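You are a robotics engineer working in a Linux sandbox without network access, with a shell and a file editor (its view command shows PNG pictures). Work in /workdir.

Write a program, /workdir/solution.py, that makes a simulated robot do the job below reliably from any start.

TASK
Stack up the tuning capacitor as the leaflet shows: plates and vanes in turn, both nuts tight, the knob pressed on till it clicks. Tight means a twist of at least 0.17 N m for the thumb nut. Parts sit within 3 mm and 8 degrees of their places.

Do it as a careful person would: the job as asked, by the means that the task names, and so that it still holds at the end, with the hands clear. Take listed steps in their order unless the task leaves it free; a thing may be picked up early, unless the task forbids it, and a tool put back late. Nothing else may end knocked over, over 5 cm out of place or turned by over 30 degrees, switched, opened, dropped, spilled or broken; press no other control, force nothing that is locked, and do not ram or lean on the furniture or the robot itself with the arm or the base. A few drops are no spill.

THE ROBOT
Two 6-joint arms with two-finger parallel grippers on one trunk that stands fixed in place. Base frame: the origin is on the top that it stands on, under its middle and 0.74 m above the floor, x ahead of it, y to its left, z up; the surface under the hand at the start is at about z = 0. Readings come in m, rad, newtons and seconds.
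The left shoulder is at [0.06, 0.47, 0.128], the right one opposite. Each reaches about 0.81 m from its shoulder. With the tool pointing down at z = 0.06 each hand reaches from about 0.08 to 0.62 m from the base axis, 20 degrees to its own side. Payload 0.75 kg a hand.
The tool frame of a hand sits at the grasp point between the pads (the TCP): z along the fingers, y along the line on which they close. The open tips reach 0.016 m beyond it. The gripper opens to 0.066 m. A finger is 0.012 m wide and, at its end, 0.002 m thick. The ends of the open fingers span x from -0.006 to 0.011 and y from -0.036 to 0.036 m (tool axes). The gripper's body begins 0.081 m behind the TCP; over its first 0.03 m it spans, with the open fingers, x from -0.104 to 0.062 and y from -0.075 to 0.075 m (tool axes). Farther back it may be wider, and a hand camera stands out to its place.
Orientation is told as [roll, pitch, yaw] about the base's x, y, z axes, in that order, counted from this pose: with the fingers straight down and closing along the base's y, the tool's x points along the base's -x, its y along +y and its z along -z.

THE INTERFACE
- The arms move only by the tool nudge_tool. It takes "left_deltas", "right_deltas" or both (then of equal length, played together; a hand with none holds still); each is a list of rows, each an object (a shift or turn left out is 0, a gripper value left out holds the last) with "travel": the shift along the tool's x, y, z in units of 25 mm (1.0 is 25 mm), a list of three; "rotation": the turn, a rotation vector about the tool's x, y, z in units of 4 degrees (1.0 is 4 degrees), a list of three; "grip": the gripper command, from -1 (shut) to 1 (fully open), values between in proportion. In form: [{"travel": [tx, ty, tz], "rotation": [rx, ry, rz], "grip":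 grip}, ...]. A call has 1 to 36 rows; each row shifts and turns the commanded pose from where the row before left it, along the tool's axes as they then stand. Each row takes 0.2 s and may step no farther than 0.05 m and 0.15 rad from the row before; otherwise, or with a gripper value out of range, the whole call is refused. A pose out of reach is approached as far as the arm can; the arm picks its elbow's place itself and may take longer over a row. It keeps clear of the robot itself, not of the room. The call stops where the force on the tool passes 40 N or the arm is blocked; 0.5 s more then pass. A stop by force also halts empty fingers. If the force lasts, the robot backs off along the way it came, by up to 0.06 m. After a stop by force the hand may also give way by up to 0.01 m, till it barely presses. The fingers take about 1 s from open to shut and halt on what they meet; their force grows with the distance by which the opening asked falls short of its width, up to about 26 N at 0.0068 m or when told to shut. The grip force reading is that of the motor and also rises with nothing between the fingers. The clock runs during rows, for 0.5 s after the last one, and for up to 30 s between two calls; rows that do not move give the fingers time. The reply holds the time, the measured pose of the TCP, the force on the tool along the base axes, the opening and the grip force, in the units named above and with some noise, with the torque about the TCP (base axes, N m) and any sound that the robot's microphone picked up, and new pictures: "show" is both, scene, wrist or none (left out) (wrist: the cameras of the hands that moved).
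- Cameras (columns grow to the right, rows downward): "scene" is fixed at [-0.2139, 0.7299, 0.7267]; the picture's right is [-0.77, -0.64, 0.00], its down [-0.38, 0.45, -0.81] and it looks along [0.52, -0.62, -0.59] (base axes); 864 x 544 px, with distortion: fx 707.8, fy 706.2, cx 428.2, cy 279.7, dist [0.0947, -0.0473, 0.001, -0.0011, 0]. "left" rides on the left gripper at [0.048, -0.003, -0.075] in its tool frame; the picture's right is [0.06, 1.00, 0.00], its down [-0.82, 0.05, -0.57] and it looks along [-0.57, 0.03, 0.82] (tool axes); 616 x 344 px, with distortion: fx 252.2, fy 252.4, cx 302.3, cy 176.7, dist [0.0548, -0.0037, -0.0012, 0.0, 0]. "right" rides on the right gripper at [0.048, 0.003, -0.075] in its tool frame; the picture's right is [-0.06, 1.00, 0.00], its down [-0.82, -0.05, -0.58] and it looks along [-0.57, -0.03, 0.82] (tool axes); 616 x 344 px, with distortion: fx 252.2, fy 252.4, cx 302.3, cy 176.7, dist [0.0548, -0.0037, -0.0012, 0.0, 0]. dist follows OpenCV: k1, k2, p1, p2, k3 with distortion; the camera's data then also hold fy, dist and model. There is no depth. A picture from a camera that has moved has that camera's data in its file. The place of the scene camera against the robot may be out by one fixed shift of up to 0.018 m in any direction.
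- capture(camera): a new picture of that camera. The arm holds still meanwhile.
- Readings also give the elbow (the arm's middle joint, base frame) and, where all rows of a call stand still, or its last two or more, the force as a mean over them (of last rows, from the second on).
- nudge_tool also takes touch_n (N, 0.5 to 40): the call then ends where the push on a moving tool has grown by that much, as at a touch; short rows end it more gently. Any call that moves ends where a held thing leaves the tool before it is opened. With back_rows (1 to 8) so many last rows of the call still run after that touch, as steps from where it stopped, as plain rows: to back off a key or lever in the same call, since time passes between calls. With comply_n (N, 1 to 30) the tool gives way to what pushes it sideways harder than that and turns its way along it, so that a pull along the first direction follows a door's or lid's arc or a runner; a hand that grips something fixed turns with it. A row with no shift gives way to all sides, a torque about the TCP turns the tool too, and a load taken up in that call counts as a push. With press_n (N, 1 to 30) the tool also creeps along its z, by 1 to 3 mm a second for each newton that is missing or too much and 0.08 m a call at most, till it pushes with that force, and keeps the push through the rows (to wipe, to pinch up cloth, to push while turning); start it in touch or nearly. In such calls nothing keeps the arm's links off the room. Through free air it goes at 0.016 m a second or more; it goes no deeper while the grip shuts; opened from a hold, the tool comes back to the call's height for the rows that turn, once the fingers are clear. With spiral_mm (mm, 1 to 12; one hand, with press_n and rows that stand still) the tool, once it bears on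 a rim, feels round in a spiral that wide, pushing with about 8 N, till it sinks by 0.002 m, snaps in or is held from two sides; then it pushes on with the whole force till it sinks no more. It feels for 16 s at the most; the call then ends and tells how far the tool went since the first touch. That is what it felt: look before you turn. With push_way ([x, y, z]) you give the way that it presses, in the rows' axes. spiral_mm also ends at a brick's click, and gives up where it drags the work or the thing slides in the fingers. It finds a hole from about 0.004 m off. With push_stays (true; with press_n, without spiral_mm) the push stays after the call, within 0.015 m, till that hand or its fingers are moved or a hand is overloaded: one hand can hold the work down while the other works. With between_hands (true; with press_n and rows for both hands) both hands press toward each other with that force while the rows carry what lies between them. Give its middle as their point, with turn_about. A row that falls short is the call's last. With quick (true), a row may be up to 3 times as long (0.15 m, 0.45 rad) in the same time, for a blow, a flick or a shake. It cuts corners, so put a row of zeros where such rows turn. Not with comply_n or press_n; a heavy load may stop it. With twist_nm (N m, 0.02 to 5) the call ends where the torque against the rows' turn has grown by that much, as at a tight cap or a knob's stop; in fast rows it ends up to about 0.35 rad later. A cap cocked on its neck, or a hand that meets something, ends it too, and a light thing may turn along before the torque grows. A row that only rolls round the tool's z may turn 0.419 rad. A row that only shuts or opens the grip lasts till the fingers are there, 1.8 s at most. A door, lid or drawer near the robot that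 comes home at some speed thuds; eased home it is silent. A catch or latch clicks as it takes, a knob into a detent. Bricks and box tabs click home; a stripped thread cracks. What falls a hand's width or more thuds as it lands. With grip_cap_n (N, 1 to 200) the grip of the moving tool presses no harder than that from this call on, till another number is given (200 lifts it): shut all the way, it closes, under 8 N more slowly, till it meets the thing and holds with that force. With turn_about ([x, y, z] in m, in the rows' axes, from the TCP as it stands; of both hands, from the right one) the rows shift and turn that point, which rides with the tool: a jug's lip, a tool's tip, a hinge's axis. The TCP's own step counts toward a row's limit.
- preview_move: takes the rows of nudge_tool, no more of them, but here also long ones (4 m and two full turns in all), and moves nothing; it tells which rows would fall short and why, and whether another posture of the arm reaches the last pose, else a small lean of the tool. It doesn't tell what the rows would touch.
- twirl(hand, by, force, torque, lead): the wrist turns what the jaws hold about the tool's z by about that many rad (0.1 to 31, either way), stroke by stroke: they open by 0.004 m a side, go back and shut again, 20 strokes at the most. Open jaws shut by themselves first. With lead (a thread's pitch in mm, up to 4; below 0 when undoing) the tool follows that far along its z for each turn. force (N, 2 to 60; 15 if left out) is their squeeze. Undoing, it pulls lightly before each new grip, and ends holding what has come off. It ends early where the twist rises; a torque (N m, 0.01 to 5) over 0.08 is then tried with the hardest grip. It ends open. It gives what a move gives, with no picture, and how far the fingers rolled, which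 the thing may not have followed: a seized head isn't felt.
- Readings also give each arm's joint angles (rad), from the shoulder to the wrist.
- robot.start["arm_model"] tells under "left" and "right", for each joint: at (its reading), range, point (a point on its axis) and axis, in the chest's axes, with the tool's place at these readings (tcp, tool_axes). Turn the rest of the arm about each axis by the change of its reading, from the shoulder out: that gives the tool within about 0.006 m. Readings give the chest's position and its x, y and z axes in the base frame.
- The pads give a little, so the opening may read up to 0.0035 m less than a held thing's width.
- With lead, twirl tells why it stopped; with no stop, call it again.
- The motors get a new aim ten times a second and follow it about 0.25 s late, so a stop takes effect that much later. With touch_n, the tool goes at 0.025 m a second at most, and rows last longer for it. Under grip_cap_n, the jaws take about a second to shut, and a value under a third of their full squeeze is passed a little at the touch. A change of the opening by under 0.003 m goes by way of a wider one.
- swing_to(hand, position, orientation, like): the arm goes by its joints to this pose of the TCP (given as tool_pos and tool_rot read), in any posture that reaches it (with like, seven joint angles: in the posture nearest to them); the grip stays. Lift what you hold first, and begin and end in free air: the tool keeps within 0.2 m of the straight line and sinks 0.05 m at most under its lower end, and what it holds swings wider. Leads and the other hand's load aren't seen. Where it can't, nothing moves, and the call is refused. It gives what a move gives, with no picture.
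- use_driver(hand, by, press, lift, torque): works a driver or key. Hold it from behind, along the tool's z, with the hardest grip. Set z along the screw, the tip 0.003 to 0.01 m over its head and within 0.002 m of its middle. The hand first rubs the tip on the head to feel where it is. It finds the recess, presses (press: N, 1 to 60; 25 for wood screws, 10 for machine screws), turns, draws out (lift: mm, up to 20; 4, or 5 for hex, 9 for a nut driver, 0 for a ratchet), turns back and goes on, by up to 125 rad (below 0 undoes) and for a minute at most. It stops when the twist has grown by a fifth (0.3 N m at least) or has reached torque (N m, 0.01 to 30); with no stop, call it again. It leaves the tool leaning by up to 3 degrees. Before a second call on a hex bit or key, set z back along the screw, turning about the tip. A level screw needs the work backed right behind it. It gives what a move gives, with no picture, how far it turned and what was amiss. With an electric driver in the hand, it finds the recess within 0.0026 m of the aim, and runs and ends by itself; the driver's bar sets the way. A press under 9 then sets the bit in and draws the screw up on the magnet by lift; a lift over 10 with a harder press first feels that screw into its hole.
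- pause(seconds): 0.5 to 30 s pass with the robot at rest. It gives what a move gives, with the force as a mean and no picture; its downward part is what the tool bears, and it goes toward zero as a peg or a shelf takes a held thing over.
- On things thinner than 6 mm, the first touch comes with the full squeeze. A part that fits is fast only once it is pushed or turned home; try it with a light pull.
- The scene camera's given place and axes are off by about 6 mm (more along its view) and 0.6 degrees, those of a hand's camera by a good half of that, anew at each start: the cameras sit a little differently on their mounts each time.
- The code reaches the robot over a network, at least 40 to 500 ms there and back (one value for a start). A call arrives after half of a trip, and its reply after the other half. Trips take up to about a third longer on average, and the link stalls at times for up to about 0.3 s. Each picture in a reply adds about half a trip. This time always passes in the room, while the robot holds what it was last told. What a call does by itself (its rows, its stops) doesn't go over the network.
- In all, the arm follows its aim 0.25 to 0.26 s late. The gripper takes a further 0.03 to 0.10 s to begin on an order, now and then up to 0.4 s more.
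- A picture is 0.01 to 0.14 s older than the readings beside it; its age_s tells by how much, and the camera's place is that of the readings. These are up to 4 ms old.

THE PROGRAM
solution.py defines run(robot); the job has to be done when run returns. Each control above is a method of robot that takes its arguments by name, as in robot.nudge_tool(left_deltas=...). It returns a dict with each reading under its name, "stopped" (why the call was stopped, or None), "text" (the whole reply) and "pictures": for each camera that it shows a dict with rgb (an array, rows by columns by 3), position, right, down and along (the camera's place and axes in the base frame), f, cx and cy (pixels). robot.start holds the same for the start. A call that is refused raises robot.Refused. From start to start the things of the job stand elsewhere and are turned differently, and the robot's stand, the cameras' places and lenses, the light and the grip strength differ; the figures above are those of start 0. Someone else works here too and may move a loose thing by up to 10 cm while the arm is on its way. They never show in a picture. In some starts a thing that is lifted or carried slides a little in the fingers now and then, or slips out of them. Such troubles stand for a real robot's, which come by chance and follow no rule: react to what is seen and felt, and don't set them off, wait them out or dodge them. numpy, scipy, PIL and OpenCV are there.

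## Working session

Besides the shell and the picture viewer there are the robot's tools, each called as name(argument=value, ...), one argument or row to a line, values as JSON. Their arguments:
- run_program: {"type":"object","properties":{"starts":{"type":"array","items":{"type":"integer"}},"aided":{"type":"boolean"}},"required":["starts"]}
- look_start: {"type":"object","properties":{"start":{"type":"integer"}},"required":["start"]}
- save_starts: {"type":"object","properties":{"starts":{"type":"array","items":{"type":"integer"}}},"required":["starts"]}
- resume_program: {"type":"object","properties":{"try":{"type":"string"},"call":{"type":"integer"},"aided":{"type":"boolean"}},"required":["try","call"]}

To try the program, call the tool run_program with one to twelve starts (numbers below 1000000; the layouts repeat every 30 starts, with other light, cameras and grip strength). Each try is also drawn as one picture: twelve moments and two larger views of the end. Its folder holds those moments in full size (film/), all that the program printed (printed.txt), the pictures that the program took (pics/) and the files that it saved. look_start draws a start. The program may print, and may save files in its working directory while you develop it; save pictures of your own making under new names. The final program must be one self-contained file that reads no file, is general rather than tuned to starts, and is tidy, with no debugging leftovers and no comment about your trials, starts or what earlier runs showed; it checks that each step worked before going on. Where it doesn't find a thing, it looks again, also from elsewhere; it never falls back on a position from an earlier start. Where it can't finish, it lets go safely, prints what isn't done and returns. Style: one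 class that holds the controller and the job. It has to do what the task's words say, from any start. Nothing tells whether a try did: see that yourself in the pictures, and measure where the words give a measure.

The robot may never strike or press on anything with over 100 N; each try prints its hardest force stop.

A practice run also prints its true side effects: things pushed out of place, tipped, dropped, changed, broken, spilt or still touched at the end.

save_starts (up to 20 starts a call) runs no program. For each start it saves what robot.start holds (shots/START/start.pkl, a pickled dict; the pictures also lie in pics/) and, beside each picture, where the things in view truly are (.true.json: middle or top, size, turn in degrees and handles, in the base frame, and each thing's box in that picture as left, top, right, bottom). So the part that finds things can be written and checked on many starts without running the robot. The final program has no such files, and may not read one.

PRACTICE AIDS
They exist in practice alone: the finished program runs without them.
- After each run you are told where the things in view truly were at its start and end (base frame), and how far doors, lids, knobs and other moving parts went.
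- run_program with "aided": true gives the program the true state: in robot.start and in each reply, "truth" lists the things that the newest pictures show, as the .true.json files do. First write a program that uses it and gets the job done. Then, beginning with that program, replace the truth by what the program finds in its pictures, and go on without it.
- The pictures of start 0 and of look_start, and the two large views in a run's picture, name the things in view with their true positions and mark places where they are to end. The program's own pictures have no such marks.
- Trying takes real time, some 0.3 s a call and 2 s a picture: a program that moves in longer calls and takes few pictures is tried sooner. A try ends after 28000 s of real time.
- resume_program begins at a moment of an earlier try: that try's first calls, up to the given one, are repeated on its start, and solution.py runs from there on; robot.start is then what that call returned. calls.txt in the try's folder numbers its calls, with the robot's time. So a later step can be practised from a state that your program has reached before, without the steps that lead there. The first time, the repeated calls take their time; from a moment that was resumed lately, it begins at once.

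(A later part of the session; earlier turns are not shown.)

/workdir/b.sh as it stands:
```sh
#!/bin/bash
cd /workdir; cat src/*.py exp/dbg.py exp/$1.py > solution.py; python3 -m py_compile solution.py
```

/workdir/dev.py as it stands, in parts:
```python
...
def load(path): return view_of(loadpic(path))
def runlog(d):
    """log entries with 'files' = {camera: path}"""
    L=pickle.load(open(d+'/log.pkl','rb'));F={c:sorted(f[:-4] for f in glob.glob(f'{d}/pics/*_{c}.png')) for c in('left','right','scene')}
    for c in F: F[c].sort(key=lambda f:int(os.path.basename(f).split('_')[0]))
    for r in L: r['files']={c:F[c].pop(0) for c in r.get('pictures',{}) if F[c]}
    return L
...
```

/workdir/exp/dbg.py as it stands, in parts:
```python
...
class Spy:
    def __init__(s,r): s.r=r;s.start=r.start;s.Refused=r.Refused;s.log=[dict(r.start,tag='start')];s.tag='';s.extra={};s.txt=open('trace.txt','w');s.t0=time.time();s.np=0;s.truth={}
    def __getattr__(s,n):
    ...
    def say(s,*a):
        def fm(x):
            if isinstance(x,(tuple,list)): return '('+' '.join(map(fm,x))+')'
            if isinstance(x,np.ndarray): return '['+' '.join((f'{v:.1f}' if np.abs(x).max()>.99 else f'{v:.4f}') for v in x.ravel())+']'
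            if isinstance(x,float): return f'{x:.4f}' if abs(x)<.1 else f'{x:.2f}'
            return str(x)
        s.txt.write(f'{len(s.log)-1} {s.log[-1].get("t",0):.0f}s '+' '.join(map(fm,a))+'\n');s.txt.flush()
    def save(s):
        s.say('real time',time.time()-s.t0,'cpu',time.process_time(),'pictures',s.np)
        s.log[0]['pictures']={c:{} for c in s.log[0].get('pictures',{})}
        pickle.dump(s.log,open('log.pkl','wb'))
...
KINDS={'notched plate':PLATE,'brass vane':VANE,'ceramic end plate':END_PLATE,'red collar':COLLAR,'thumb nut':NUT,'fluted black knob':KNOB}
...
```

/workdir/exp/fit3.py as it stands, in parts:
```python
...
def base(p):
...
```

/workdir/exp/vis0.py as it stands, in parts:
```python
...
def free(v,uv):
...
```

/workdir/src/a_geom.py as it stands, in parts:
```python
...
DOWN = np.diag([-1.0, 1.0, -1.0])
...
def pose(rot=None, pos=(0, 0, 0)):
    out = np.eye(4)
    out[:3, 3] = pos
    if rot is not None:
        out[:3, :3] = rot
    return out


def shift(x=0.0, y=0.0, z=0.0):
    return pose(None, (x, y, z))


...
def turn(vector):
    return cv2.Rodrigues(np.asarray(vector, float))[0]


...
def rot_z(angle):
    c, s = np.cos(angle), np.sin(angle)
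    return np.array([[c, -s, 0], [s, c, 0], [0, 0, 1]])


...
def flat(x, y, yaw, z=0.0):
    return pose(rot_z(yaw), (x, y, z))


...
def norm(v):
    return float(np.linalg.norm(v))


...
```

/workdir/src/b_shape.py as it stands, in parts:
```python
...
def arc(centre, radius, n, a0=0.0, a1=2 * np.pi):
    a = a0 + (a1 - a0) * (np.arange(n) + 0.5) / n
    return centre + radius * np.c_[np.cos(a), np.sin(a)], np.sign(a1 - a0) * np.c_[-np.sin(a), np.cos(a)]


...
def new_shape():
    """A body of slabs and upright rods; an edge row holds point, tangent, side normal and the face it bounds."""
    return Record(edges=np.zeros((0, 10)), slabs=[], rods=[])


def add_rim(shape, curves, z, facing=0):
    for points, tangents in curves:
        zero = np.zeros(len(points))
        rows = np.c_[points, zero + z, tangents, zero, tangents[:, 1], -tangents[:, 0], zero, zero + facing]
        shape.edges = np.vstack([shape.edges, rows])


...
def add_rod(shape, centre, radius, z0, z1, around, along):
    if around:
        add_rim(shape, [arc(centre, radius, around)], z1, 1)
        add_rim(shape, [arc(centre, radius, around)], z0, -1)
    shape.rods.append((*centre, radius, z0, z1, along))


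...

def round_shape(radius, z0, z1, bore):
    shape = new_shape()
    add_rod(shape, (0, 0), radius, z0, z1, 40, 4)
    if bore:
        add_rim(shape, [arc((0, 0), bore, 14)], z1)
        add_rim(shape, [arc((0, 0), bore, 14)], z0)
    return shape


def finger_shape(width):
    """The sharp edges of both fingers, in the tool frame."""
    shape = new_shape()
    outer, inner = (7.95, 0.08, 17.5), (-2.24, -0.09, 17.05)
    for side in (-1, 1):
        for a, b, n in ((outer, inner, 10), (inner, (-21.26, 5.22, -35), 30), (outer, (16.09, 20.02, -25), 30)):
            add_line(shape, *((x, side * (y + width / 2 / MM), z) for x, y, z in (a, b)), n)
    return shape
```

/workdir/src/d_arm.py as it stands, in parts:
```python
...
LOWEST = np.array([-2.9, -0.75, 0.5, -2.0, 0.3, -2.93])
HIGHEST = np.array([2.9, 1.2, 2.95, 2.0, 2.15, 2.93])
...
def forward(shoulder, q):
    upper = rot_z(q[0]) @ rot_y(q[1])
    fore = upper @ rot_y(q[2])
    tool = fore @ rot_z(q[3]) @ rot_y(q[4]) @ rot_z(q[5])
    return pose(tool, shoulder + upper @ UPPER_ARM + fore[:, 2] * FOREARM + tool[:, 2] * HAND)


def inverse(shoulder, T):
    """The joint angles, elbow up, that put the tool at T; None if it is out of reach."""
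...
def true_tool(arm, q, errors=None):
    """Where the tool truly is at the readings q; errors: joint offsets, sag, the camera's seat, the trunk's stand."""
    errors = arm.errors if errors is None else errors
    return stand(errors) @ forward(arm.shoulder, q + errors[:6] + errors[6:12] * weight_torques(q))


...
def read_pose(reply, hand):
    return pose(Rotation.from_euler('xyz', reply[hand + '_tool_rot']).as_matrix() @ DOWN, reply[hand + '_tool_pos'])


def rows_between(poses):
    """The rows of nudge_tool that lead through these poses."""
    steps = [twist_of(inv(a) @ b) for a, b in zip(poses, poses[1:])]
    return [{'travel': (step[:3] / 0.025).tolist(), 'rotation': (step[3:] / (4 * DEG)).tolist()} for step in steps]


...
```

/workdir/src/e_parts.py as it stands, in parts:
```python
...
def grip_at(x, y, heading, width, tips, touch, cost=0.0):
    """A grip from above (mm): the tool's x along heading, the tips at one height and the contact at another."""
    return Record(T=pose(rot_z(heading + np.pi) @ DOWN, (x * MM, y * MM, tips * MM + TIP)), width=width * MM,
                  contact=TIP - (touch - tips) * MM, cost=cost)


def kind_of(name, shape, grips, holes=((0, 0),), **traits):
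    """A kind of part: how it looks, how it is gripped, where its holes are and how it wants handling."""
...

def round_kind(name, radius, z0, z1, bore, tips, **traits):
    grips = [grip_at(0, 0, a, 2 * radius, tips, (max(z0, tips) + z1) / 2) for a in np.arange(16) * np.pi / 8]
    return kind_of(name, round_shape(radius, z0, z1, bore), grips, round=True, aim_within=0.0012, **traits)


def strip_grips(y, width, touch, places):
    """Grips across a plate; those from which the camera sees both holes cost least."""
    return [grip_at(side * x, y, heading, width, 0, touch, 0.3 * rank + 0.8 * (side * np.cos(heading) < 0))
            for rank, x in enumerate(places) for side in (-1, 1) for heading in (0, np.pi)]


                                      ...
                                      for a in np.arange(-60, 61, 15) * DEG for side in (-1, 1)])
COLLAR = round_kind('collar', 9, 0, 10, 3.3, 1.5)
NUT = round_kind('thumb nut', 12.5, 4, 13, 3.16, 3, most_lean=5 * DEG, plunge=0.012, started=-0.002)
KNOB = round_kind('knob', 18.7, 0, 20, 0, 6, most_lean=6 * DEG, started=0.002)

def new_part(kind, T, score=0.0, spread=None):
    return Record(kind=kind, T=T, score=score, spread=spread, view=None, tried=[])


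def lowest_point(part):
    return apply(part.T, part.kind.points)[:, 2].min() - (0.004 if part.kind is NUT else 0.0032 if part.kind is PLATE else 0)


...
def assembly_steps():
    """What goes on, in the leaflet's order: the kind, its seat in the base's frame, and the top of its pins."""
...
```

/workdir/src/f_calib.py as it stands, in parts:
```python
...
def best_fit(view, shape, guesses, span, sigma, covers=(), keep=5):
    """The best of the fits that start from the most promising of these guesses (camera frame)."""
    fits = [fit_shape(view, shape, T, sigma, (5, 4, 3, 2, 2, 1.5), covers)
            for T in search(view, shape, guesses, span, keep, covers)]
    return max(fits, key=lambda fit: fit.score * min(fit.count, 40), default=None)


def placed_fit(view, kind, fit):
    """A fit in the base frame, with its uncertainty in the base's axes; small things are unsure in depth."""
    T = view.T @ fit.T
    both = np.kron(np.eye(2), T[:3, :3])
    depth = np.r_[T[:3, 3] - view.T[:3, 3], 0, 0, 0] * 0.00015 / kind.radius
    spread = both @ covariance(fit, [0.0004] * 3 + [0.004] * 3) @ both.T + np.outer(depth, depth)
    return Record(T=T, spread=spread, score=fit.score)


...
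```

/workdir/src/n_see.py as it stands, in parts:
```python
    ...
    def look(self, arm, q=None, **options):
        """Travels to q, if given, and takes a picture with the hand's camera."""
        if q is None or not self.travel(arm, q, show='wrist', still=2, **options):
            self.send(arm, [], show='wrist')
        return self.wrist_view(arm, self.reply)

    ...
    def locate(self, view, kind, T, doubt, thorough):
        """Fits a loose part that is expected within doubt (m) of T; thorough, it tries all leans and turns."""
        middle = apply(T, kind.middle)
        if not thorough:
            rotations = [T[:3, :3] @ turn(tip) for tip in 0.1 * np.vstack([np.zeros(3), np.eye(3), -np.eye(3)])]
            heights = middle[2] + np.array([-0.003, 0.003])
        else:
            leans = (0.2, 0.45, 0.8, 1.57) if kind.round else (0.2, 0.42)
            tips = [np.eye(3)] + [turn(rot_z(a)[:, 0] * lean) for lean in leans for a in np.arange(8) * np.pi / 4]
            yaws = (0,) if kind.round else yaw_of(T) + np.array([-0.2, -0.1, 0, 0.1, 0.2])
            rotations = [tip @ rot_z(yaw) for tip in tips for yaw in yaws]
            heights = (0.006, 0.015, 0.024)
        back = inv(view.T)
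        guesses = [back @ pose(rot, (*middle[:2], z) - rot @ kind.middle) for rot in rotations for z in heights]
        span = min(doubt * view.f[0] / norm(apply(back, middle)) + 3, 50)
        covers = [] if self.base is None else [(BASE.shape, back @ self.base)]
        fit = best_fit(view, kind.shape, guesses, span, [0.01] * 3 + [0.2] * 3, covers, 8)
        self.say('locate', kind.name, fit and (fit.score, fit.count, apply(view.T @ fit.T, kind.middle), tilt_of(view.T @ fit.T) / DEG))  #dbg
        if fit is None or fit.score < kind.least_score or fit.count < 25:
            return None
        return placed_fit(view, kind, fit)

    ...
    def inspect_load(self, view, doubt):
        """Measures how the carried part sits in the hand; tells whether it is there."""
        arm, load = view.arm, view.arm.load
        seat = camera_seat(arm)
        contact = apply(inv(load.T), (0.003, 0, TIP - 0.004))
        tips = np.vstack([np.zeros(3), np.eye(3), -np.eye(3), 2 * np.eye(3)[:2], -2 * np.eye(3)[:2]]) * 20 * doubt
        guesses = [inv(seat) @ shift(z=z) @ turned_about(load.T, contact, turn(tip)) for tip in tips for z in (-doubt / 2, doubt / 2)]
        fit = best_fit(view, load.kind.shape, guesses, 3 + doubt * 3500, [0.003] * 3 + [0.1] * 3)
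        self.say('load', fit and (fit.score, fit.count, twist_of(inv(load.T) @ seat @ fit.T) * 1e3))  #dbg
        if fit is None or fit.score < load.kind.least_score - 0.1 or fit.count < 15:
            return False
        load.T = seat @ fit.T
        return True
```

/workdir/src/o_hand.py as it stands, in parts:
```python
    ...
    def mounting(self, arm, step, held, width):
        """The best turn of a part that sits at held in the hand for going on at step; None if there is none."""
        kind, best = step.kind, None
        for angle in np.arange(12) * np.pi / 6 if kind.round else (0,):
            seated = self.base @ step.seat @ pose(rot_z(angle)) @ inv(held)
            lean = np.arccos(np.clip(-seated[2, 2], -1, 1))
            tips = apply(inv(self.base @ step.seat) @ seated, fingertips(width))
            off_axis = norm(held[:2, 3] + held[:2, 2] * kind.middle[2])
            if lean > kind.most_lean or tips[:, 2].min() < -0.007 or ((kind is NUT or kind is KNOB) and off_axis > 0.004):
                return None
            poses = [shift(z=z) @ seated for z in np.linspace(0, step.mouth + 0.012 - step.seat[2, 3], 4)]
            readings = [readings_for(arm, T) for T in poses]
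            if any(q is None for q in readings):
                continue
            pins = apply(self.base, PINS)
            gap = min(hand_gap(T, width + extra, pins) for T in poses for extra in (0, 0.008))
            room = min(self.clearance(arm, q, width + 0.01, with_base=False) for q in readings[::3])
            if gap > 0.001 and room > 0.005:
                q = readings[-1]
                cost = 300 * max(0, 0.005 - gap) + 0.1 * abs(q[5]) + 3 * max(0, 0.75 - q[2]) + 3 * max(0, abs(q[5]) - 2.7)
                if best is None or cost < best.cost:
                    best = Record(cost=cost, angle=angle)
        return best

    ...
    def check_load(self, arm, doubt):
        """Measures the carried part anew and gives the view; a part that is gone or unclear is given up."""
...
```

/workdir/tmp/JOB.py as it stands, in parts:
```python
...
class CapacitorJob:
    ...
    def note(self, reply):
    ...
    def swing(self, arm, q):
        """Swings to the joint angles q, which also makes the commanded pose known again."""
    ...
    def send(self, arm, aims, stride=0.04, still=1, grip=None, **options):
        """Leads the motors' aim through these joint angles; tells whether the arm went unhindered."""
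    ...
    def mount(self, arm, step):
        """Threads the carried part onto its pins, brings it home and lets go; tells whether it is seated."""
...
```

```bash
cd /workdir && grep -E "=====|STOP|LOST|SEAT|put down|shut|TIGHT|Error" runs/012_start27/trace.txt | cut -c1-130; sed -n '/===== 6/,$p' runs/012_start27/trace.txt | cut -c1-200 | head -30
```

```text
33 129s ===== 0 plate 0
38 146s STOPPED stopped in row 1 (left hand): the force on the tool passed its limit at 52 N (the readings are from after the stop
38 146s shut 0.0535 0.0443
40 150s ===== 0 plate 1
47 166s shut 0.0000 0.0443
49 171s ===== 0 plate 2
56 192s shut 0.0441 0.0443
72 226s SEAT plate 0.72 255 [0.3 0.2 0.3 6.4 -6.9 -4.3] (0.72 0.72 0.54 0.54 0.51 0.45 0.36 0.30 0.28 0.28 0.25 0.21 0.16 0.11 0.0
72 226s ===== 1 vane 0
77 238s shut 0.0509 0.0519
90 266s SEAT vane 0.80 167 [-0.3 -0.2 0.9 -18.6 28.0 7.7] (0.80 0.80 0.80 0.53 0.53 0.46 0.45 0.33 0.28 0.22 0.22 0.22 0.23 0.13 0
90 266s ===== 2 plate 0
96 281s shut 0.0439 0.0443
107 306s SEAT plate 0.80 255 [0.0 0.3 0.6 -3.2 11.7 -0.8] (0.80 0.80 0.72 0.49 0.40 0.29 0.27 0.25 0.14 0.15 0.15 0.14 0.13 0.14 0
107 306s ===== 3 vane 0
112 319s shut 0.0507 0.0519
124 347s SEAT vane 0.82 146 [0.0 0.6 0.4 -12.1 23.5 4.6] (0.82 0.82 0.81 0.45 0.47 0.44 0.43 0.40 0.32 0.30 0.20 0.15 0.15 0.11 0.
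124 347s ===== 4 plate 0
131 365s shut 0.0000 0.0443
133 369s ===== 4 plate 1
138 384s STOPPED stopped in row 7 (left hand): the force on the tool passed its limit at 42 N (the readings are from after the sto
139 386s shut 0.0146 0.0443
141 390s ===== 4 plate 2
146 399s STOPPED stopped in row 7 (left hand): the force on the tool passed its limit at 48 N (the readings are from after the sto
147 400s shut 0.0000 0.0443
149 405s ===== 4 plate 3
156 422s shut 0.0445 0.0443
165 442s SEAT plate 0.76 254 [0.6 -0.3 0.7 -3.0 11.1 3.7] (0.76 0.75 0.75 0.49 0.27 0.16 0.15 0.10 0.13 0.10 0.10 0.10 0.0800 0.07
165 442s ===== 5 vane 0
173 464s shut 0.0505 0.0519
184 485s SEAT vane 0.74 167 [0.2 0.3 1.0 -22.4 19.2 16.3] (0.74 0.74 0.49 0.45 0.28 0.20 0.18 0.15 0.14 0.13 0.13 0.12 0.0700 0.07
184 485s ===== 6 plate 0
190 500s STOPPED stopped in row 7 (left hand): the force on the tool passed its limit at 50 N (the readings are from after the sto
191 502s shut 0.0000 0.0443
193 506s ===== 6 plate 1
210 534s shut 0.0000 0.0443
212 539s ===== 6 plate 2
228 575s shut 0.0000 0.0443
230 579s ===== 6 plate 3
246 616s shut 0.0000 0.0443
248 621s ===== 6 plate 4
264 656s shut 0.0000 0.0443
184 485s ===== 6 plate 0
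184 485s grasp left 0 1.30 2.09 13.84
186 491s locate plate (0.90 129 [0.1743 0.3426 0.0102] 14.70)
186 491s grasp left 0 1.29 1.88 13.85
187 493s locate plate (0.88 136 [0.1744 0.3423 0.0101] 14.13)
189 498s settle 2 [0.0826 0.0215 0.6290]
190 500s STOPPED stopped in row 7 (left hand): the force on the tool passed its limit at 50 N (the readings are from after the stop); the commanded pose is now the measured one
190 500s at grasp [0.2384 -0.0724 -0.0286] [-1.2 0.2 -4.4 -1.7 -4.6 -6.2] (0.10 0.80 3.90)
191 502s shut 0.0000 0.0443
193 506s ===== 6 plate 1
193 506s grasp left 6 0.72 2.18 6.94
195 508s locate plate (0.92 293 [0.1746 0.3445 0.0101] 14.58)
195 508s grasp left 6 0.73 2.09 6.98
196 510s locate plate (0.91 293 [0.1749 0.3446 0.0100] 14.40)
208 532s settle 12 [5.9 -19.6 18.0]
209 533s at grasp [0.1713 0.2171 0.0213] [-2.4 -20.6 -37.3 96.9 -23.6 -33.7] (-1.20 -0.10 2.30)
210 534s shut 0.0000 0.0443
212 539s ===== 6 plate 2
212 539s grasp left 8 1.97 2.69 13.99
213 540s locate plate (0.93 111 [0.1742 0.3448 0.0118] 15.02)
213 540s grasp left 4 1.53 2.51 7.00
214 544s locate plate (0.92 134 [0.1744 0.3442 0.0117] 15.25)
226 571s settle 12 [-7.9 -3.5 5.4]
227 573s at grasp [0.0819 0.0742 0.0419] [16.9 -4.0 -9.5 41.3 20.4 29.4] (0.50 -0.60 2.00)
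228 575s shut 0.0000 0.0443
230 579s ===== 6 plate 3
230 579s grasp left 8 1.97 2.46 14.07
231 581s locate plate (0.93 108 [0.1741 0.3446 0.0124] 15.35)
231 581s grasp left 8 1.97 2.45 14.09
232 586s locate plate (0.92 110 [0.1747 0.3445 0.0120] 14.82)
```

```bash
cd /workdir && python3 - <<'E'
exec(open('/workdir/tmp/v.py').read())
for d,h,I in(('012_start22','right',(206,207,208,219,220,224,225,237,238,243,244,256,257)),('012_start27','left',(36,37,38,136,137,138,188,189,190,196,208,209,214,226,227))):
    L=runlog('runs/'+d);sh=np.array([.06,.47*(1 if h=='left' else -1),.128])
    for i in I:
        r=L[i];T=read_pose(r,h);q=inverse(sh,T);x=[l for l in r['text'].split('\n') if not l.startswith(('left_','right_','chest','t:','stops so'))]
        print(i,q.round(2),(T[:3,3]-sh*(1,1,0)).round(3),np.hypot(*(T[:2,3]-sh[:2])).round(3),r[h+'_force'],[y[:150] for y in x if 'picture' not in y and 'truth' not in y])
print(pickle.load(open('shots/0/start.pkl','rb'))['arm_model']['left']['range'])
E
```

```text
206 [ 1.04 -0.69  2.6   0.05  1.25 -0.42] [0.059 0.121 0.098] 0.135 [1.6, 1.7, 0.8] ["right joints allow a turn about the tool's z of: [0.698, -0.524]"]
207 [ 1.03 -0.63  2.67  0.06  1.14 -0.43] [0.059 0.119 0.07 ] 0.132 [0.4, -0.8, 1.5] ["right joints allow a turn about the tool's z of: [0.524, 0.0]"]
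208 [ 1.03 -0.61  2.69  0.06  1.09 -0.43] [0.059 0.118 0.062] 0.132 [1.0, 0.0, 1.1] ["right joints allow a turn about the tool's z of: [0.349, 0.0]"]
219 [ 1.05 -0.58  2.74  0.04  0.97 -0.41] [0.062 0.123 0.046] 0.138 [1.3, -0.6, 0.8] ["right joints allow a turn about the tool's z of: [0.524, 0.0]"]
220 [ 1.06 -0.58  2.74  0.04  0.97 -0.41] [0.062 0.123 0.046] 0.138 [1.3, 0.1, 0.9] ["right hand out of reach, approached as far as the arm can: row 1 (row 1: the arm would meet the robot's body; short by 0.005 m and 0.0 rad)", "right joints allow a turn about the tool's z of: [0.524, 0.0]"]
224 [ 1.02 -0.72  2.58  0.05  1.25  0.05] [0.066 0.124 0.107] 0.141 [0.8, 0.9, 1.1] ["right joints allow a turn about the tool's z of: [2.967, -2.967]"]
225 [ 1.02 -0.72  2.6   0.05  1.22  0.05] [0.066 0.125 0.102] 0.141 [0.3, -0.8, 2.1] ["right joints allow a turn about the tool's z of: [0.524, -1.396]"]
237 [ 1.04 -0.64  2.75  0.03  0.99  0.09] [0.065 0.12  0.052] 0.136 [0.1, 0.8, 1.4] ["right joints allow a turn about the tool's z of: [0.0, -0.349]"]
238 [ 1.04 -0.64  2.75  0.03  0.99  0.09] [0.065 0.12  0.051] 0.136 [0.3, -0.2, 1.5] ["right hand out of reach, approached as far as the arm can: row 2 (row 2: the arm would meet the robot's body; short by 0.004 m and 0.0 rad)", "right joints allow a turn about the tool's z of: [0.0, -0.349]"]
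243 [ 1.22 -0.65  2.28 -0.07  1.45  2.56] [0.075 0.162 0.185] 0.178 [-1.4, -1.6, -1.4] ["right joints allow a turn about the tool's z of: [0.349, -5.585]"]
244 [ 1.19 -0.61  2.4  -0.08  1.28  2.56] [0.082 0.165 0.146] 0.185 [0.5, 0.5, 1.1] ["right joints allow a turn about the tool's z of: [0.349, -5.585]"]
256 [ 1.18 -0.49  2.66 -0.06  1.06  2.64] [0.064 0.128 0.053] 0.143 [0.9, 1.4, 0.6] ["right joints allow a turn about the tool's z of: [0.349, 0.0]"]
257 [ 1.18 -0.49  2.66 -0.06  1.06  2.65] [0.064 0.128 0.053] 0.143 [1.3, 1.4, 1.0] ["right hand out of reach, approached as far as the arm can: row 1 (row 1: the arm would meet the robot's body; short by 0.004 m and 0.0 rad)", "right joints allow a turn about the tool's z of: [0.349, 0.0]"]
36 [-0.52 -0.44  2.69 -0.17  0.77  2.65] [ 0.15  -0.111  0.04 ] 0.187 [-0.1, -1.3, 0.7] ["left joints allow a turn about the tool's z of: [0.349, -5.585]"]
37 [-0.54 -0.36  2.72 -0.19  0.65  2.66] [ 0.151 -0.118  0.02 ] 0.191 [-10.1, 9.2, 34.3] ["left joints allow a turn about the tool's z of: [0.349, -0.175]"]
38 [-0.54 -0.36  2.72 -0.19  0.65  2.66] [ 0.152 -0.116  0.021] 0.191 [2.3, -1.5, 0.3] ["left joints allow a turn about the tool's z of: [0.349, -0.175]", 'stopped in row 1 (left hand): the force on the tool passed its limit at 52 N (the readings are from after the stop); the commanded pose is now the mea']
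136 [-0.43 -0.42  2.7  -0.23  0.74  2.79] [ 0.158 -0.106  0.036] 0.19 [1.5, -1.2, 0.0] ["left joints allow a turn about the tool's z of: [0.175, -5.76]"]
137 [-0.43 -0.43  2.69 -0.23  0.74  2.78] [ 0.161 -0.107  0.039] 0.193 [0.1, -1.3, 1.7] ["left joints allow a turn about the tool's z of: [0.175, -5.76]"]
138 [-0.46 -0.35  2.71 -0.26  0.63  2.8 ] [ 0.162 -0.114  0.022] 0.199 [-1.7, 1.2, 5.0] ["left joints allow a turn about the tool's z of: [0.175, -0.349]", 'stopped in row 7 (left hand): the force on the tool passed its limit at 42 N (the readings are from after the stop); the commanded pose is now the mea']
188 [-0.47 -0.44  2.71 -0.21  0.75 -0.39] [ 0.151 -0.109  0.037] 0.186 [1.0, -1.2, 0.3] ["left joints allow a turn about the tool's z of: [3.316, -2.618]"]
189 [-0.47 -0.45  2.7  -0.21  0.75 -0.39] [ 0.152 -0.11   0.039] 0.188 [0.1, -1.0, 1.0] ["left joints allow a turn about the tool's z of: [3.316, -2.618]"]
190 [-0.49 -0.37  2.73 -0.24  0.64 -0.38] [ 0.154 -0.115  0.021] 0.192 [0.1, 0.8, 3.9] ["left joints allow a turn about the tool's z of: [1.745, -0.175]", 'stopped in row 7 (left hand): the force on the tool passed its limit at 50 N (the readings are from after the stop); the commanded pose is now the mea']
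196 [-0.93 -0.72  2.64  0.02  1.1  -1.02] [ 0.094 -0.12   0.091] 0.153 [1.1, -0.1, 0.9] ["left hand out of reach, approached as far as the arm can: row 1 (row 1: the arm would meet the robot's body; short by 0.007 m and 0.017 rad)", "left joints allow a turn about the tool's z of: [4.014, -1.92]"]
208 [-0.95 -0.61  2.72 -0.03  0.82 -1.03] [ 0.099 -0.145  0.058] 0.176 [-0.4, -1.0, 2.0] ["left joints allow a turn about the tool's z of: [4.014, -1.92]"]
209 [-0.95 -0.61  2.72 -0.03  0.82 -1.03] [ 0.099 -0.145  0.058] 0.176 [-1.2, -0.1, 2.3] ["left hand out of reach, approached as far as the arm can: row 2 (row 2: the arm would meet the robot's body; short by 0.004 m and 0.0 rad)", "left joints allow a turn about the tool's z of: [2.967, -0.524]"]
214 [-0.56 -0.69  2.44 -0.17  1.04 -0.72] [ 0.169 -0.141  0.159] 0.221 [0.4, 1.1, 2.1] ["left joints allow a turn about the tool's z of: [3.665, -2.269]"]
226 [-0.64 -0.45  2.67 -0.08  0.82 -0.64] [ 0.139 -0.119  0.045] 0.183 [0.1, 0.6, 0.8] ["left joints allow a turn about the tool's z of: [3.665, -2.443]"]
227 [-0.68 -0.41  2.72 -0.11  0.73 -0.63] [ 0.13  -0.125  0.028] 0.18 [0.5, -0.6, 2.0] ["left joints allow a turn about the tool's z of: [1.571, 0.0]"]
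[[-3.05433, 3.05433], [-1.81514, 1.22173], [0.0, 0.0], [0.03491, 3.10669], [-3.05433, 3.05433], [-1.8326, 2.19911], [-3.05433, 3.05433]]
```

```bash
cd /workdir
python3 - <<'E'
p='/workdir/src/b_shape.py';s=open(p).read()
s=s.replace('''def finger_shape(''','''def nut_shape():
    """The knurled disc of a thumb nut; its flank mirrors the mat, so its lower rim counts for less."""
    shape = new_shape()
    add_rod(shape, (0, 0), 12.05, 3, 13, 0, 3)
    add_rim(shape, [arc((0, 0), 12.05, 44)], 13, 1)
    add_rim(shape, [arc((0, 0), 12.05, 18)], 3, -1)
    add_rim(shape, [arc((0, 0), 3.33, 18)], 13)
    return shape


def finger_shape(''')
open(p,'w').write(s)
p='/workdir/src/e_parts.py';s=open(p).read()
a=s.index("def round_kind");b=s.index("def strip_grips")
s=s[:a]+'''def round_kind(name, shape, width, tips, touch, **traits):
    grips = [grip_at(0, 0, a, width, tips, touch) for a in np.arange(16) * np.pi / 8]
    return kind_of(name, shape, grips, round=True, aim_within=0.0012, **traits)


'''+s[b:]
s=s.replace("round_kind('collar', 9, 0, 10, 3.3, 1.5)","round_kind('collar', round_shape(9, 10, 3.3), 18, 1.5, 6)")
s=s.replace("round_kind('thumb nut', 12.5, 4, 13, 3.16, 3,","round_kind('thumb nut', nut_shape(), 24.8, 3, 8,")
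s=s.replace("round_kind('knob', 18.7, 0, 20, 0, 6,","round_kind('knob', round_shape(18.7, 20, 0), 37.4, 6, 13,")
s=s.replace("(0.004 if part.kind is NUT","(0.003 if part.kind is NUT")
open(p,'w').write(s)
p='/workdir/src/b_shape.py';s=open(p).read()
a=s.index("def round_shape");b=s.index("def nut_shape")
s=s[:a]+'''def round_shape(radius, height, bore):
    shape = new_shape()
    add_rod(shape, (0, 0), radius, 0, height, 40, 4)
    for z in (0, height) if bore else ():
        add_rim(shape, [arc((0, 0), bore, 14)], z)
    return shape


'''+s[b:]
open(p,'w').write(s)
p='/workdir/src/n_see.py';s=open(p).read()
s=s.replace('''        fit = best_fit(view, kind.shape, guesses, span, [0.01] * 3 + [0.2] * 3, covers, 8)
''','''        fit = best_fit(view, kind.shape, guesses, span, [0.01] * 3 + [0.2] * 3, covers, 8)
        if kind.round:
            upright = [back @ shift(*middle[:2], z - kind.middle[2]) for z in heights]
            fit = plainer(best_fit(view, kind.shape, upright, span, [0.01] * 3 + [0.005] * 3, covers), fit)
''')
s=s.replace('''        fit = best_fit(view, load.kind.shape, guesses, 3 + doubt * 3500, [0.003] * 3 + [0.1] * 3)
''','''        fit = best_fit(view, load.kind.shape, guesses, 3 + doubt * 3500, [0.003] * 3 + [0.1] * 3)
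        if load.kind.round:
            fit = plainer(best_fit(view, load.kind.shape, guesses[:2], 3 + doubt * 3500, [0.003] * 3 + [0.005] * 3), fit)
''')
open(p,'w').write(s)
p='/workdir/src/f_calib.py';s=open(p).read()
s=s.replace('''def placed_fit(''','''def plainer(plain, free):
    """A round thing's lean is hard to see: the fit with the lean as expected wins unless it is clearly worse."""
    return plain if free is None or plain is not None and plain.score > free.score - 0.09 else free


def placed_fit(''')
open(p,'w').write(s)
p='/workdir/src/o_hand.py';s=open(p).read()
s=s.replace("""+ 3 * max(0, abs(q[5]) - 2.7)
""","""+ 3 * max(0, abs(q[5]) - 2.7)
                cost += (kind is NUT) * 0.4 * (q[5] + 2.7)
""")
open(p,'w').write(s)
p='/workdir/exp/dbg.py';s=open(p).read()
s+='''
def resumed(robot,folder,call):
    L=pickle.load(open('/workdir/runs/'+folder+'/log.pkl','rb'));st=L[call]['state'];n=int(folder.split('start')[1])
    first=dict(L[0]);first['pictures']={}
    import json,glob
    for h in('left','right'):
        f=sorted(glob.glob(f'/workdir/runs/{folder}/pics/000_{h}.json'))[0];p=json.load(open(f));p['rgb']=cv2.imread(f[:-4]+'png')[...,::-1].copy();first['pictures'][h]=p
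    spy=Spy(robot);spy.start=first;j=CapacitorJob(spy);spy.job=j;j.note(robot.start);j.base=st['base'];j.marks=[j.base];j.leaflet=flat(.6,0,0)
    for a in j.arms:
        a.errors=st['errors'][a.hand];a.aim=a.q;l=st['load'][a.hand]
        if l:
            k=[k for k in KINDS.values() if k.name==l[0]][0];a.load=Record(kind=k,T=l[1],width=a.width,part=new_part(k,np.eye(4)))
    return spy,j
def near_truth(j,names,r=.07):
    return [(t['name'][:7],np.array(t['centre'])*1e3,t['yaw'],t['tilt']) for t in j.robot.log[-1].get('truth',[]) if t['name'] in names and norm(np.subtract(t['centre'][:2],j.base[:2,3]))<r]
'''
open(p,'w').write(s)
E
cat > exp/e8.py <<'E'
def tighten(j,arm):
    N=['thumb nut'];z=lambda:true_tool(arm,arm.q)[2,3]*1e3
    j.say('start',near_truth(j,N),z(),arm.q)
    n=int((2.85-arm.q[5])/.9)
    for k in range(n):
        j.send(arm,[arm.aim+(0,0,0,0,0,.9)],show='wrist');j.say('rolled',arm.q[5],z(),near_truth(j,N),j.reply[arm.hand+'_force'],j.reply[arm.hand+'_wrist_torque'])
    a=arm.aim
    j.send(arm,[a-(0,.05,0,0,0,0)],stride=.003,still=2,show='wrist');j.say('pulled',z(),near_truth(j,N),j.reply[arm.hand+'_force'])
    j.send(arm,[a],stride=.003,still=2,show='wrist');j.say('back',z(),near_truth(j,N),j.reply[arm.hand+'_force'])
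    for by in (6.3,6.3,12.6,31,31):
        j.note(j.robot.twirl(hand=arm.hand,by=by,lead=1.0,torque=.25));arm.aim,arm.aim_known=arm.q,False;st=j.reply['stopped']
        j.say('twirled',by,z(),arm.q,arm.width,j.reply[arm.hand+'_force'])
        j.robot.capture(camera=arm.hand);j.say(near_truth(j,N,1))
        if st: break
CapacitorJob.tighten=tighten
def run(robot):
    import traceback
    if robot.start['t']<5:
        spy=Spy(robot);j=CapacitorJob(spy);a=j.arms[1];rng=np.random.default_rng(0);out=[]
        j.swing(a,np.array([.8,-.2,1.9,0,1.44,0]))
        while len(out)<260:
            w=rng.uniform(-.3,1.7);lean=rng.uniform(-.3,.8);r=rng.uniform(.07,.15);z=rng.uniform(.015,.11)
            R=rot_z(w)@turn((rng.uniform(-.3,.3),lean,0))@rot_z(rng.uniform(-2.7,2.7))@DOWN
            Q=[inverse(a.shoulder,pose(R,a.shoulder*(1,1,0)+rot_z(w)@(x,0,z))) for x in np.arange(.27,.06,-.007)]
            Q=list(itertools.takewhile(lambda q:q is not None and np.all(q>LOWEST-.1) and np.all(q<HIGHEST+.1),Q))[:30]
            if len(Q)<5: continue
            path=[a.aim]+list(np.linspace(a.aim,Q[0],7)[1:-1])+Q
            try: t=robot.preview_move(right_deltas=rows_between([forward(a.shoulder,q) for q in path]))['text']
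            except robot.Refused as e: t='REFUSED '+str(e)
            out.append((path,t))
        pickle.dump(out,open('prev.pkl','wb'));return
    spy,j=resumed(robot,'012_start9',246);steps=assembly_steps();j.stack=steps[:10];R=j.arms[1]
    try:
        R.load.T=pose(DOWN,R.load.T[:3,3]);j.look(R);j.check_load(R,.004);j.say(R.load.T[:3,3]*1e3);j.mount(R,steps[10])
    except Exception: j.say(traceback.format_exc())
    finally: spy.save()
E
./b.sh e8; ls runs/012_start9/pics | head -5
```

```text
000_left.json
000_left.png
000_right.json
000_right.png
000_scene.json
```

run_program(
  starts=[9],
  aided=true,
)

```text
start 9: the program crashed; ended at 2 s after 1 calls; force stops 0; side effects: none; picture: runs/013_start9/film.png
truly, at the start (base frame, m): capacitor base middle [0.182, -0.044, 0.051], turned 89.0 degrees; notched plate middle [0.299, 0.35, 0.022], turned 0.0 degrees; notched plate middle [0.376, 0.448, 0.011], turned 80.0 degrees; notched plate middle [0.45, 0.226, 0.021], turned 133.0 degrees; notched plate middle [0.193, 0.33, 0.006], turned -94.0 degrees; ceramic end plate middle [0.181, 0.198, 0.004], turned -92.0 degrees; brass vane middle [0.267, -0.281, 0.015], turned -119.0 degrees; brass vane middle [0.471, -0.337, 0.015], turned 22.0 degrees; brass vane middle [0.468, -0.082, 0.006], turned -77.0 degrees; brass vane middle [0.363, -0.284, 0.015], turned 179.0 degrees; red collar middle [0.36, 0.003, 0.005], turned 37.0 degrees; thumb nut middle [0.448, 0.071, 0.007], turned 86.0 degrees; thumb nut middle [0.174, -0.394, 0.007], turned -157.0 degrees; fluted black knob middle [0.37, -0.388, 0.019], turned -162.0 degrees; yellow test lead middle [0.369, 0.471, 0.003]; red test lead middle [0.369, 0.58, 0.003]
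truly, at the end (base frame, m): capacitor base middle [0.182, -0.044, 0.051], turned 89.0 degrees; notched plate middle [0.299, 0.35, 0.022], turned 0.0 degrees; notched plate middle [0.376, 0.448, 0.011], turned 80.0 degrees; notched plate middle [0.45, 0.226, 0.021], turned 133.0 degrees; notched plate middle [0.193, 0.33, 0.006], turned -94.0 degrees; ceramic end plate middle [0.181, 0.198, 0.004], turned -92.0 degrees; brass vane middle [0.267, -0.281, 0.015], turned -119.0 degrees; brass vane middle [0.471, -0.337, 0.015], turned 22.0 degrees; brass vane middle [0.468, -0.082, 0.006], turned -77.0 degrees; brass vane middle [0.363, -0.284, 0.015], turned 179.0 degrees; red collar middle [0.36, 0.003, 0.005], turned 37.0 degrees; thumb nut middle [0.448, 0.071, 0.007], turned 86.0 degrees; thumb nut middle [0.174, -0.394, 0.007], turned -157.0 degrees; fluted black knob middle [0.37, -0.388, 0.019], turned -162.0 degrees; yellow test lead middle [0.369, 0.471, 0.003]; vane board middle [0.358, -0.279, 0.005], turned -93.0 degrees
Traceback (most recent call last):
  File "solution.py", line 1522, in run
    j.swing(a,np.array([.8,-.2,1.9,0,1.44,0]))
    ~~~~~~~^^^^^^^^^^^^^^^^^^^^^^^^^^^^^^^^^^^
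  File "solution.py", line 840, in swing
    self.note(self.robot.swing_to(hand=arm.hand, position=T[:3, 3].tolist(),
              ~~~~~~~~~~~~~~~~~~~^^^^^^^^^^^^^^^^^^^^^^^^^^^^^^^^^^^^^^^^^^^
  File "solution.py", line 1458, in f
    if getattr(s,'job',None): e['state']=dict(errors={a.hand:a.errors for a in s.job.arms},base=s.job.base,load={a.hand:a.load and (a.load.kind.name,a.load.T) for a in s.job.arms})
                                                                               ^^^^^^^^^^
AttributeError: 'function' object has no attribute 'arms'
```

resume_program(
  try="012_start9",
  call=246,
  aided=true,
)

```text
start 9: the program ran to its end; ended at 988 s after 30 calls; force stops 1, the hardest at 42 N; side effects: none; picture: runs/014_start9/film.png
truly, at the start (base frame, m): capacitor base middle [0.182, -0.044, 0.051], turned 89.0 degrees; notched plate middle [0.299, 0.35, 0.022], turned 0.0 degrees; notched plate middle [0.376, 0.448, 0.011], turned 80.0 degrees; notched plate middle [0.45, 0.226, 0.021], turned 133.0 degrees; notched plate middle [0.193, 0.33, 0.006], turned -94.0 degrees; ceramic end plate middle [0.181, 0.198, 0.004], turned -92.0 degrees; brass vane middle [0.267, -0.281, 0.015], turned -119.0 degrees; brass vane middle [0.471, -0.337, 0.015], turned 22.0 degrees; brass vane middle [0.468, -0.082, 0.006], turned -77.0 degrees; brass vane middle [0.363, -0.284, 0.015], turned 179.0 degrees; red collar middle [0.36, 0.003, 0.005], turned 37.0 degrees; thumb nut middle [0.448, 0.071, 0.007], turned 86.0 degrees; thumb nut middle [0.174, -0.394, 0.007], turned -157.0 degrees; fluted black knob middle [0.37, -0.388, 0.019], turned -162.0 degrees; yellow test lead middle [0.369, 0.471, 0.003]; red test lead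 middle [0.369, 0.58, 0.003]
truly, at the end (base frame, m): capacitor base middle [0.182, -0.044, 0.051], turned 89.0 degrees; notched plate middle [0.169, -0.044, 0.029], turned 89.0 degrees; notched plate middle [0.169, -0.044, 0.041], turned 89.0 degrees; notched plate middle [0.169, -0.044, 0.053], turned 89.0 degrees; notched plate middle [0.168, -0.044, 0.065], turned 89.0 degrees; ceramic end plate middle [0.181, -0.044, 0.075], turned 89.0 degrees; brass vane middle [0.195, -0.031, 0.029], turned 89.0 degrees; brass vane middle [0.195, -0.031, 0.041], turned 87.0 degrees; brass vane middle [0.194, -0.031, 0.053], turned 89.0 degrees; brass vane middle [0.194, -0.03, 0.065], turned 90.0 degrees; red collar middle [0.194, -0.044, 0.084], turned 6.0 degrees; thumb nut middle [0.448, 0.071, 0.007], turned 86.0 degrees; thumb nut middle [0.168, -0.092, 0.085], turned -28.0 degrees; fluted black knob middle [0.371, -0.388, 0.019], turned -162.0 degrees; yellow plug middle [0.246, 0.443, 0.007], turned -90.0 degrees; yellow test lead middle [0.369, 0.471, 0.003]
```

```bash
cd /workdir; sed -i 's/s.np=0;s.truth={}/s.np=0;s.truth={};s.job=None/' exp/dbg.py && ./b.sh e8; cut -c1-330 runs/014_start9/trace.txt
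```

```text
1 711s load (0.81 51 [-3.8 -0.1 2.2 -1.8 31.3 -1.9])
1 711s [3.8 -0.1 18.1]
4 719s load (0.87 52 [0.3 0.0 -0.1 -0.6 -7.5 -0.1])
4 719s below (0.99 37 [-0.1 0.8 0.2 4.4 -2.0 0.6])
9 732s settle 5 [0.0185 0.5280 0.9846]
9 732s over [-0.6 -0.9 7.0]
10 734s load (0.84 51 [-0.2 0.0 0.2 0.4 7.9 0.1])
10 734s plunged [1.5 -0.0 -5.2] 0.0079 (0.60 0.0000 0.40)
10 734s start ((thumb n [167.0 -92.0 93.0] -4.00 2)) 104.96 [1.3 0.2 1.7 0.0 1.2 -2.3]
11 737s rolled -1.43 103.04 ((thumb n [168.0 -92.0 91.0] -54.00 0)) (1.20 4.60 -2.60) (0.0800 0.0100 0.11)
12 739s rolled -0.52 102.96 ((thumb n [168.0 -92.0 91.0] -101.00 0)) (3.50 7.50 -4.00) (0.33 -0.25 0.0900)
13 742s rolled 0.38 102.78 ((thumb n [168.0 -92.0 91.0] -147.00 0)) (5.70 8.40 2.10) (0.0400 0.0000 0.0800)
14 744s rolled 1.29 102.53 ((thumb n [168.0 -92.0 90.0] 162.00 0)) (4.10 4.60 0.50) (0.19 -0.0200 0.0700)
15 747s rolled 2.18 102.56 ((thumb n [168.0 -92.0 90.0] 111.00 0)) (4.10 3.30 5.60) (0.0400 -0.0300 0.0800)
16 750s pulled 106.47 ((thumb n [168.0 -92.0 90.0] 111.00 0)) (6.10 11.30 -10.20)
17 752s back 106.55 ((thumb n [168.0 -92.0 90.0] 111.00 0)) (2.30 0.10 4.20)
18 802s TEXT t: 801.6 | stops so far: 1, the hardest at 42 N | fingers rolled: 6.301 | strokes: 4
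18 802s twirled 6.30 105.59 [1.3 0.2 1.7 0.0 1.2 2.2] 0.0658 (0.0000 -1.50 -0.90)
19 0s ((thumb n [448.0 71.0 7.0] 86.00 0) (thumb n [168.0 -92.0 89.0] 113.00 0))
20 831s TEXT t: 830.9 | stops so far: 1, the hardest at 42 N | fingers rolled: 6.301 | strokes: 3
20 831s twirled 6.30 105.07 [1.3 0.2 1.7 0.0 1.2 2.2] 0.0379 (-0.40 -3.50 0.0000)
21 0s ((thumb n [448.0 71.0 7.0] 86.00 0) (thumb n [168.0 -92.0 88.0] 113.00 0))
22 880s TEXT t: 880.4 | stops so far: 1, the hardest at 42 N | fingers rolled: 12.601 | strokes: 5
22 880s twirled 12.60 99.16 [1.3 0.2 1.7 0.0 1.2 2.2] 0.0379 (0.60 -2.60 0.30)
23 0s ((thumb n [448.0 71.0 7.0] 86.00 0) (thumb n [168.0 -92.0 86.0] 113.00 0))
24 945s TEXT t: 945.3 | stops so far: 1, the hardest at 42 N | fingers rolled: 4.939 | strokes: 6
24 945s twirled 31 100.13 [1.3 0.2 1.7 0.0 1.2 0.6] 0.0661 (-0.80 -0.50 0.90)
25 0s ((thumb n [448.0 71.0 7.0] 86.00 0) (thumb n [168.0 -92.0 85.0] 113.00 0))
26 982s TEXT t: 981.9 | stops so far: 1, the hardest at 42 N | fingers rolled: 2.042 | strokes: 4 | stopped: it turns too hard, or the strokes slip, at about 0.21 N m
26 982s STOPPED it turns too hard, or the strokes slip, at about 0.21 N m
26 982s twirled 31 97.38 [1.3 0.2 1.7 -0.0 1.2 -0.1] 0.0661 (-1.10 -1.50 -0.20)
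27 0s ((thumb n [448.0 71.0 7.0] 86.00 0) (thumb n [168.0 -92.0 85.0] -28.00 0))
30 988s below (0.81 250 [0.5134 -0.1916 -0.4986 -0.9466 0.1588 -0.6678])
30 988s SEAT thumb nut 0.89 75 [0.0 0.0 -0.6 1.7 27.2 -0.0] (0.88 0.89 0.71 0.27 0.26 0.21)
30 988s real time 799.46 cpu 3.63 pictures 16
```

run_program(
  starts=[9],
  aided=true,
)

```text
start 9: the program ran to its end; ended at 90 s after 261 calls; force stops 0; side effects: none; picture: runs/015_start9/film.png
truly, at the start (base frame, m): capacitor base middle [0.182, -0.044, 0.051], turned 89.0 degrees; notched plate middle [0.299, 0.35, 0.022], turned 0.0 degrees; notched plate middle [0.376, 0.448, 0.011], turned 80.0 degrees; notched plate middle [0.45, 0.226, 0.021], turned 133.0 degrees; notched plate middle [0.193, 0.33, 0.006], turned -94.0 degrees; ceramic end plate middle [0.181, 0.198, 0.004], turned -92.0 degrees; brass vane middle [0.267, -0.281, 0.015], turned -119.0 degrees; brass vane middle [0.471, -0.337, 0.015], turned 22.0 degrees; brass vane middle [0.468, -0.082, 0.006], turned -77.0 degrees; brass vane middle [0.363, -0.284, 0.015], turned 179.0 degrees; red collar middle [0.36, 0.003, 0.005], turned 37.0 degrees; thumb nut middle [0.448, 0.071, 0.007], turned 86.0 degrees; thumb nut middle [0.174, -0.394, 0.007], turned -157.0 degrees; fluted black knob middle [0.37, -0.388, 0.019], turned -162.0 degrees; yellow test lead middle [0.369, 0.471, 0.003]; red test lead middle [0.369, 0.58, 0.003]
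truly, at the end (base frame, m): capacitor base middle [0.182, -0.044, 0.051], turned 89.0 degrees; notched plate middle [0.299, 0.35, 0.022], turned 0.0 degrees; notched plate middle [0.376, 0.448, 0.011], turned 80.0 degrees; notched plate middle [0.45, 0.226, 0.021], turned 133.0 degrees; notched plate middle [0.193, 0.33, 0.006], turned -94.0 degrees; ceramic end plate middle [0.181, 0.198, 0.004], turned -92.0 degrees; brass vane middle [0.267, -0.281, 0.015], turned -119.0 degrees; brass vane middle [0.471, -0.337, 0.015], turned 22.0 degrees; brass vane middle [0.468, -0.082, 0.006], turned -77.0 degrees; brass vane middle [0.363, -0.284, 0.015], turned 179.0 degrees; red collar middle [0.36, 0.003, 0.005], turned 37.0 degrees; thumb nut middle [0.448, 0.071, 0.007], turned 86.0 degrees; thumb nut middle [0.174, -0.394, 0.007], turned -157.0 degrees; fluted black knob middle [0.37, -0.388, 0.019], turned -162.0 degrees; yellow test lead middle [0.369, 0.471, 0.003]; vane board middle [0.358, -0.279, 0.005], turned -93.0 degrees
```

```bash
cd /workdir
python3 - <<'E'
import pickle,re,collections
P=pickle.load(open('/workdir/runs/015_start9/prev.pkl','rb'))
print(collections.Counter(re.sub(r'[\d.]+','#',t)[:150] for p,t in P).most_common(8));print(P[0][1],P[1][1])
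E
```

```text
[("right hand would fall short: row #, #, #, #, #, #, #, #, #, #, #, # (row #: the arm would meet the robot's body; short by # m and # rad; no clear post", 40), ("right hand would fall short: row #, #, #, #, #, #, #, #, #, #, # (row #: the arm would meet the robot's body; short by # m and # rad; no clear posture", 35), ("right hand would fall short: row #, #, #, #, #, #, #, #, #, # (row #: the arm would meet the robot's body; short by # m and # rad; no clear posture re", 26), ("right hand would fall short: row #, #, #, #, # (row #: the arm would meet the robot's body; short by # m and # rad; no clear posture reaches the last ", 26), ("right hand would fall short: row #, #, #, #, #, #, #, #, #, #, #, #, # (row #: the arm would meet the robot's body; short by # m and # rad; no clear p", 21), ("right hand would fall short: row #, #, #, #, #, #, #, #, # (row #: the arm would meet the robot's body; short by # m and # rad; no clear posture reach", 19), ("right hand would fall short: row #, #, #, #, #, #, #, # (row #: the arm would meet the robot's body; short by # m and # rad; no clear posture reaches ", 18), ("right hand would fall short: row #, #, #, #, #, #, #, #, #, #, #, #, #, # (row #: the arm would meet the robot's body; short by # m and # rad; no clea", 14)]
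right hand would fall short: row 20, 21, 22, 23, 24, 25, 26, 27, 28, 29, 30, 31, 32, 33, 34, 35 (row 20: the arm would meet the robot's body; short by 0.008 m and 0.0 rad; no clear posture reaches the last pose from here) right hand would fall short: row 29, 30, 31, 32, 33, 34, 35 (row 29: the arm would meet the robot's body; short by 0.006 m and 0.0 rad; no clear posture reaches the last pose from here)
```

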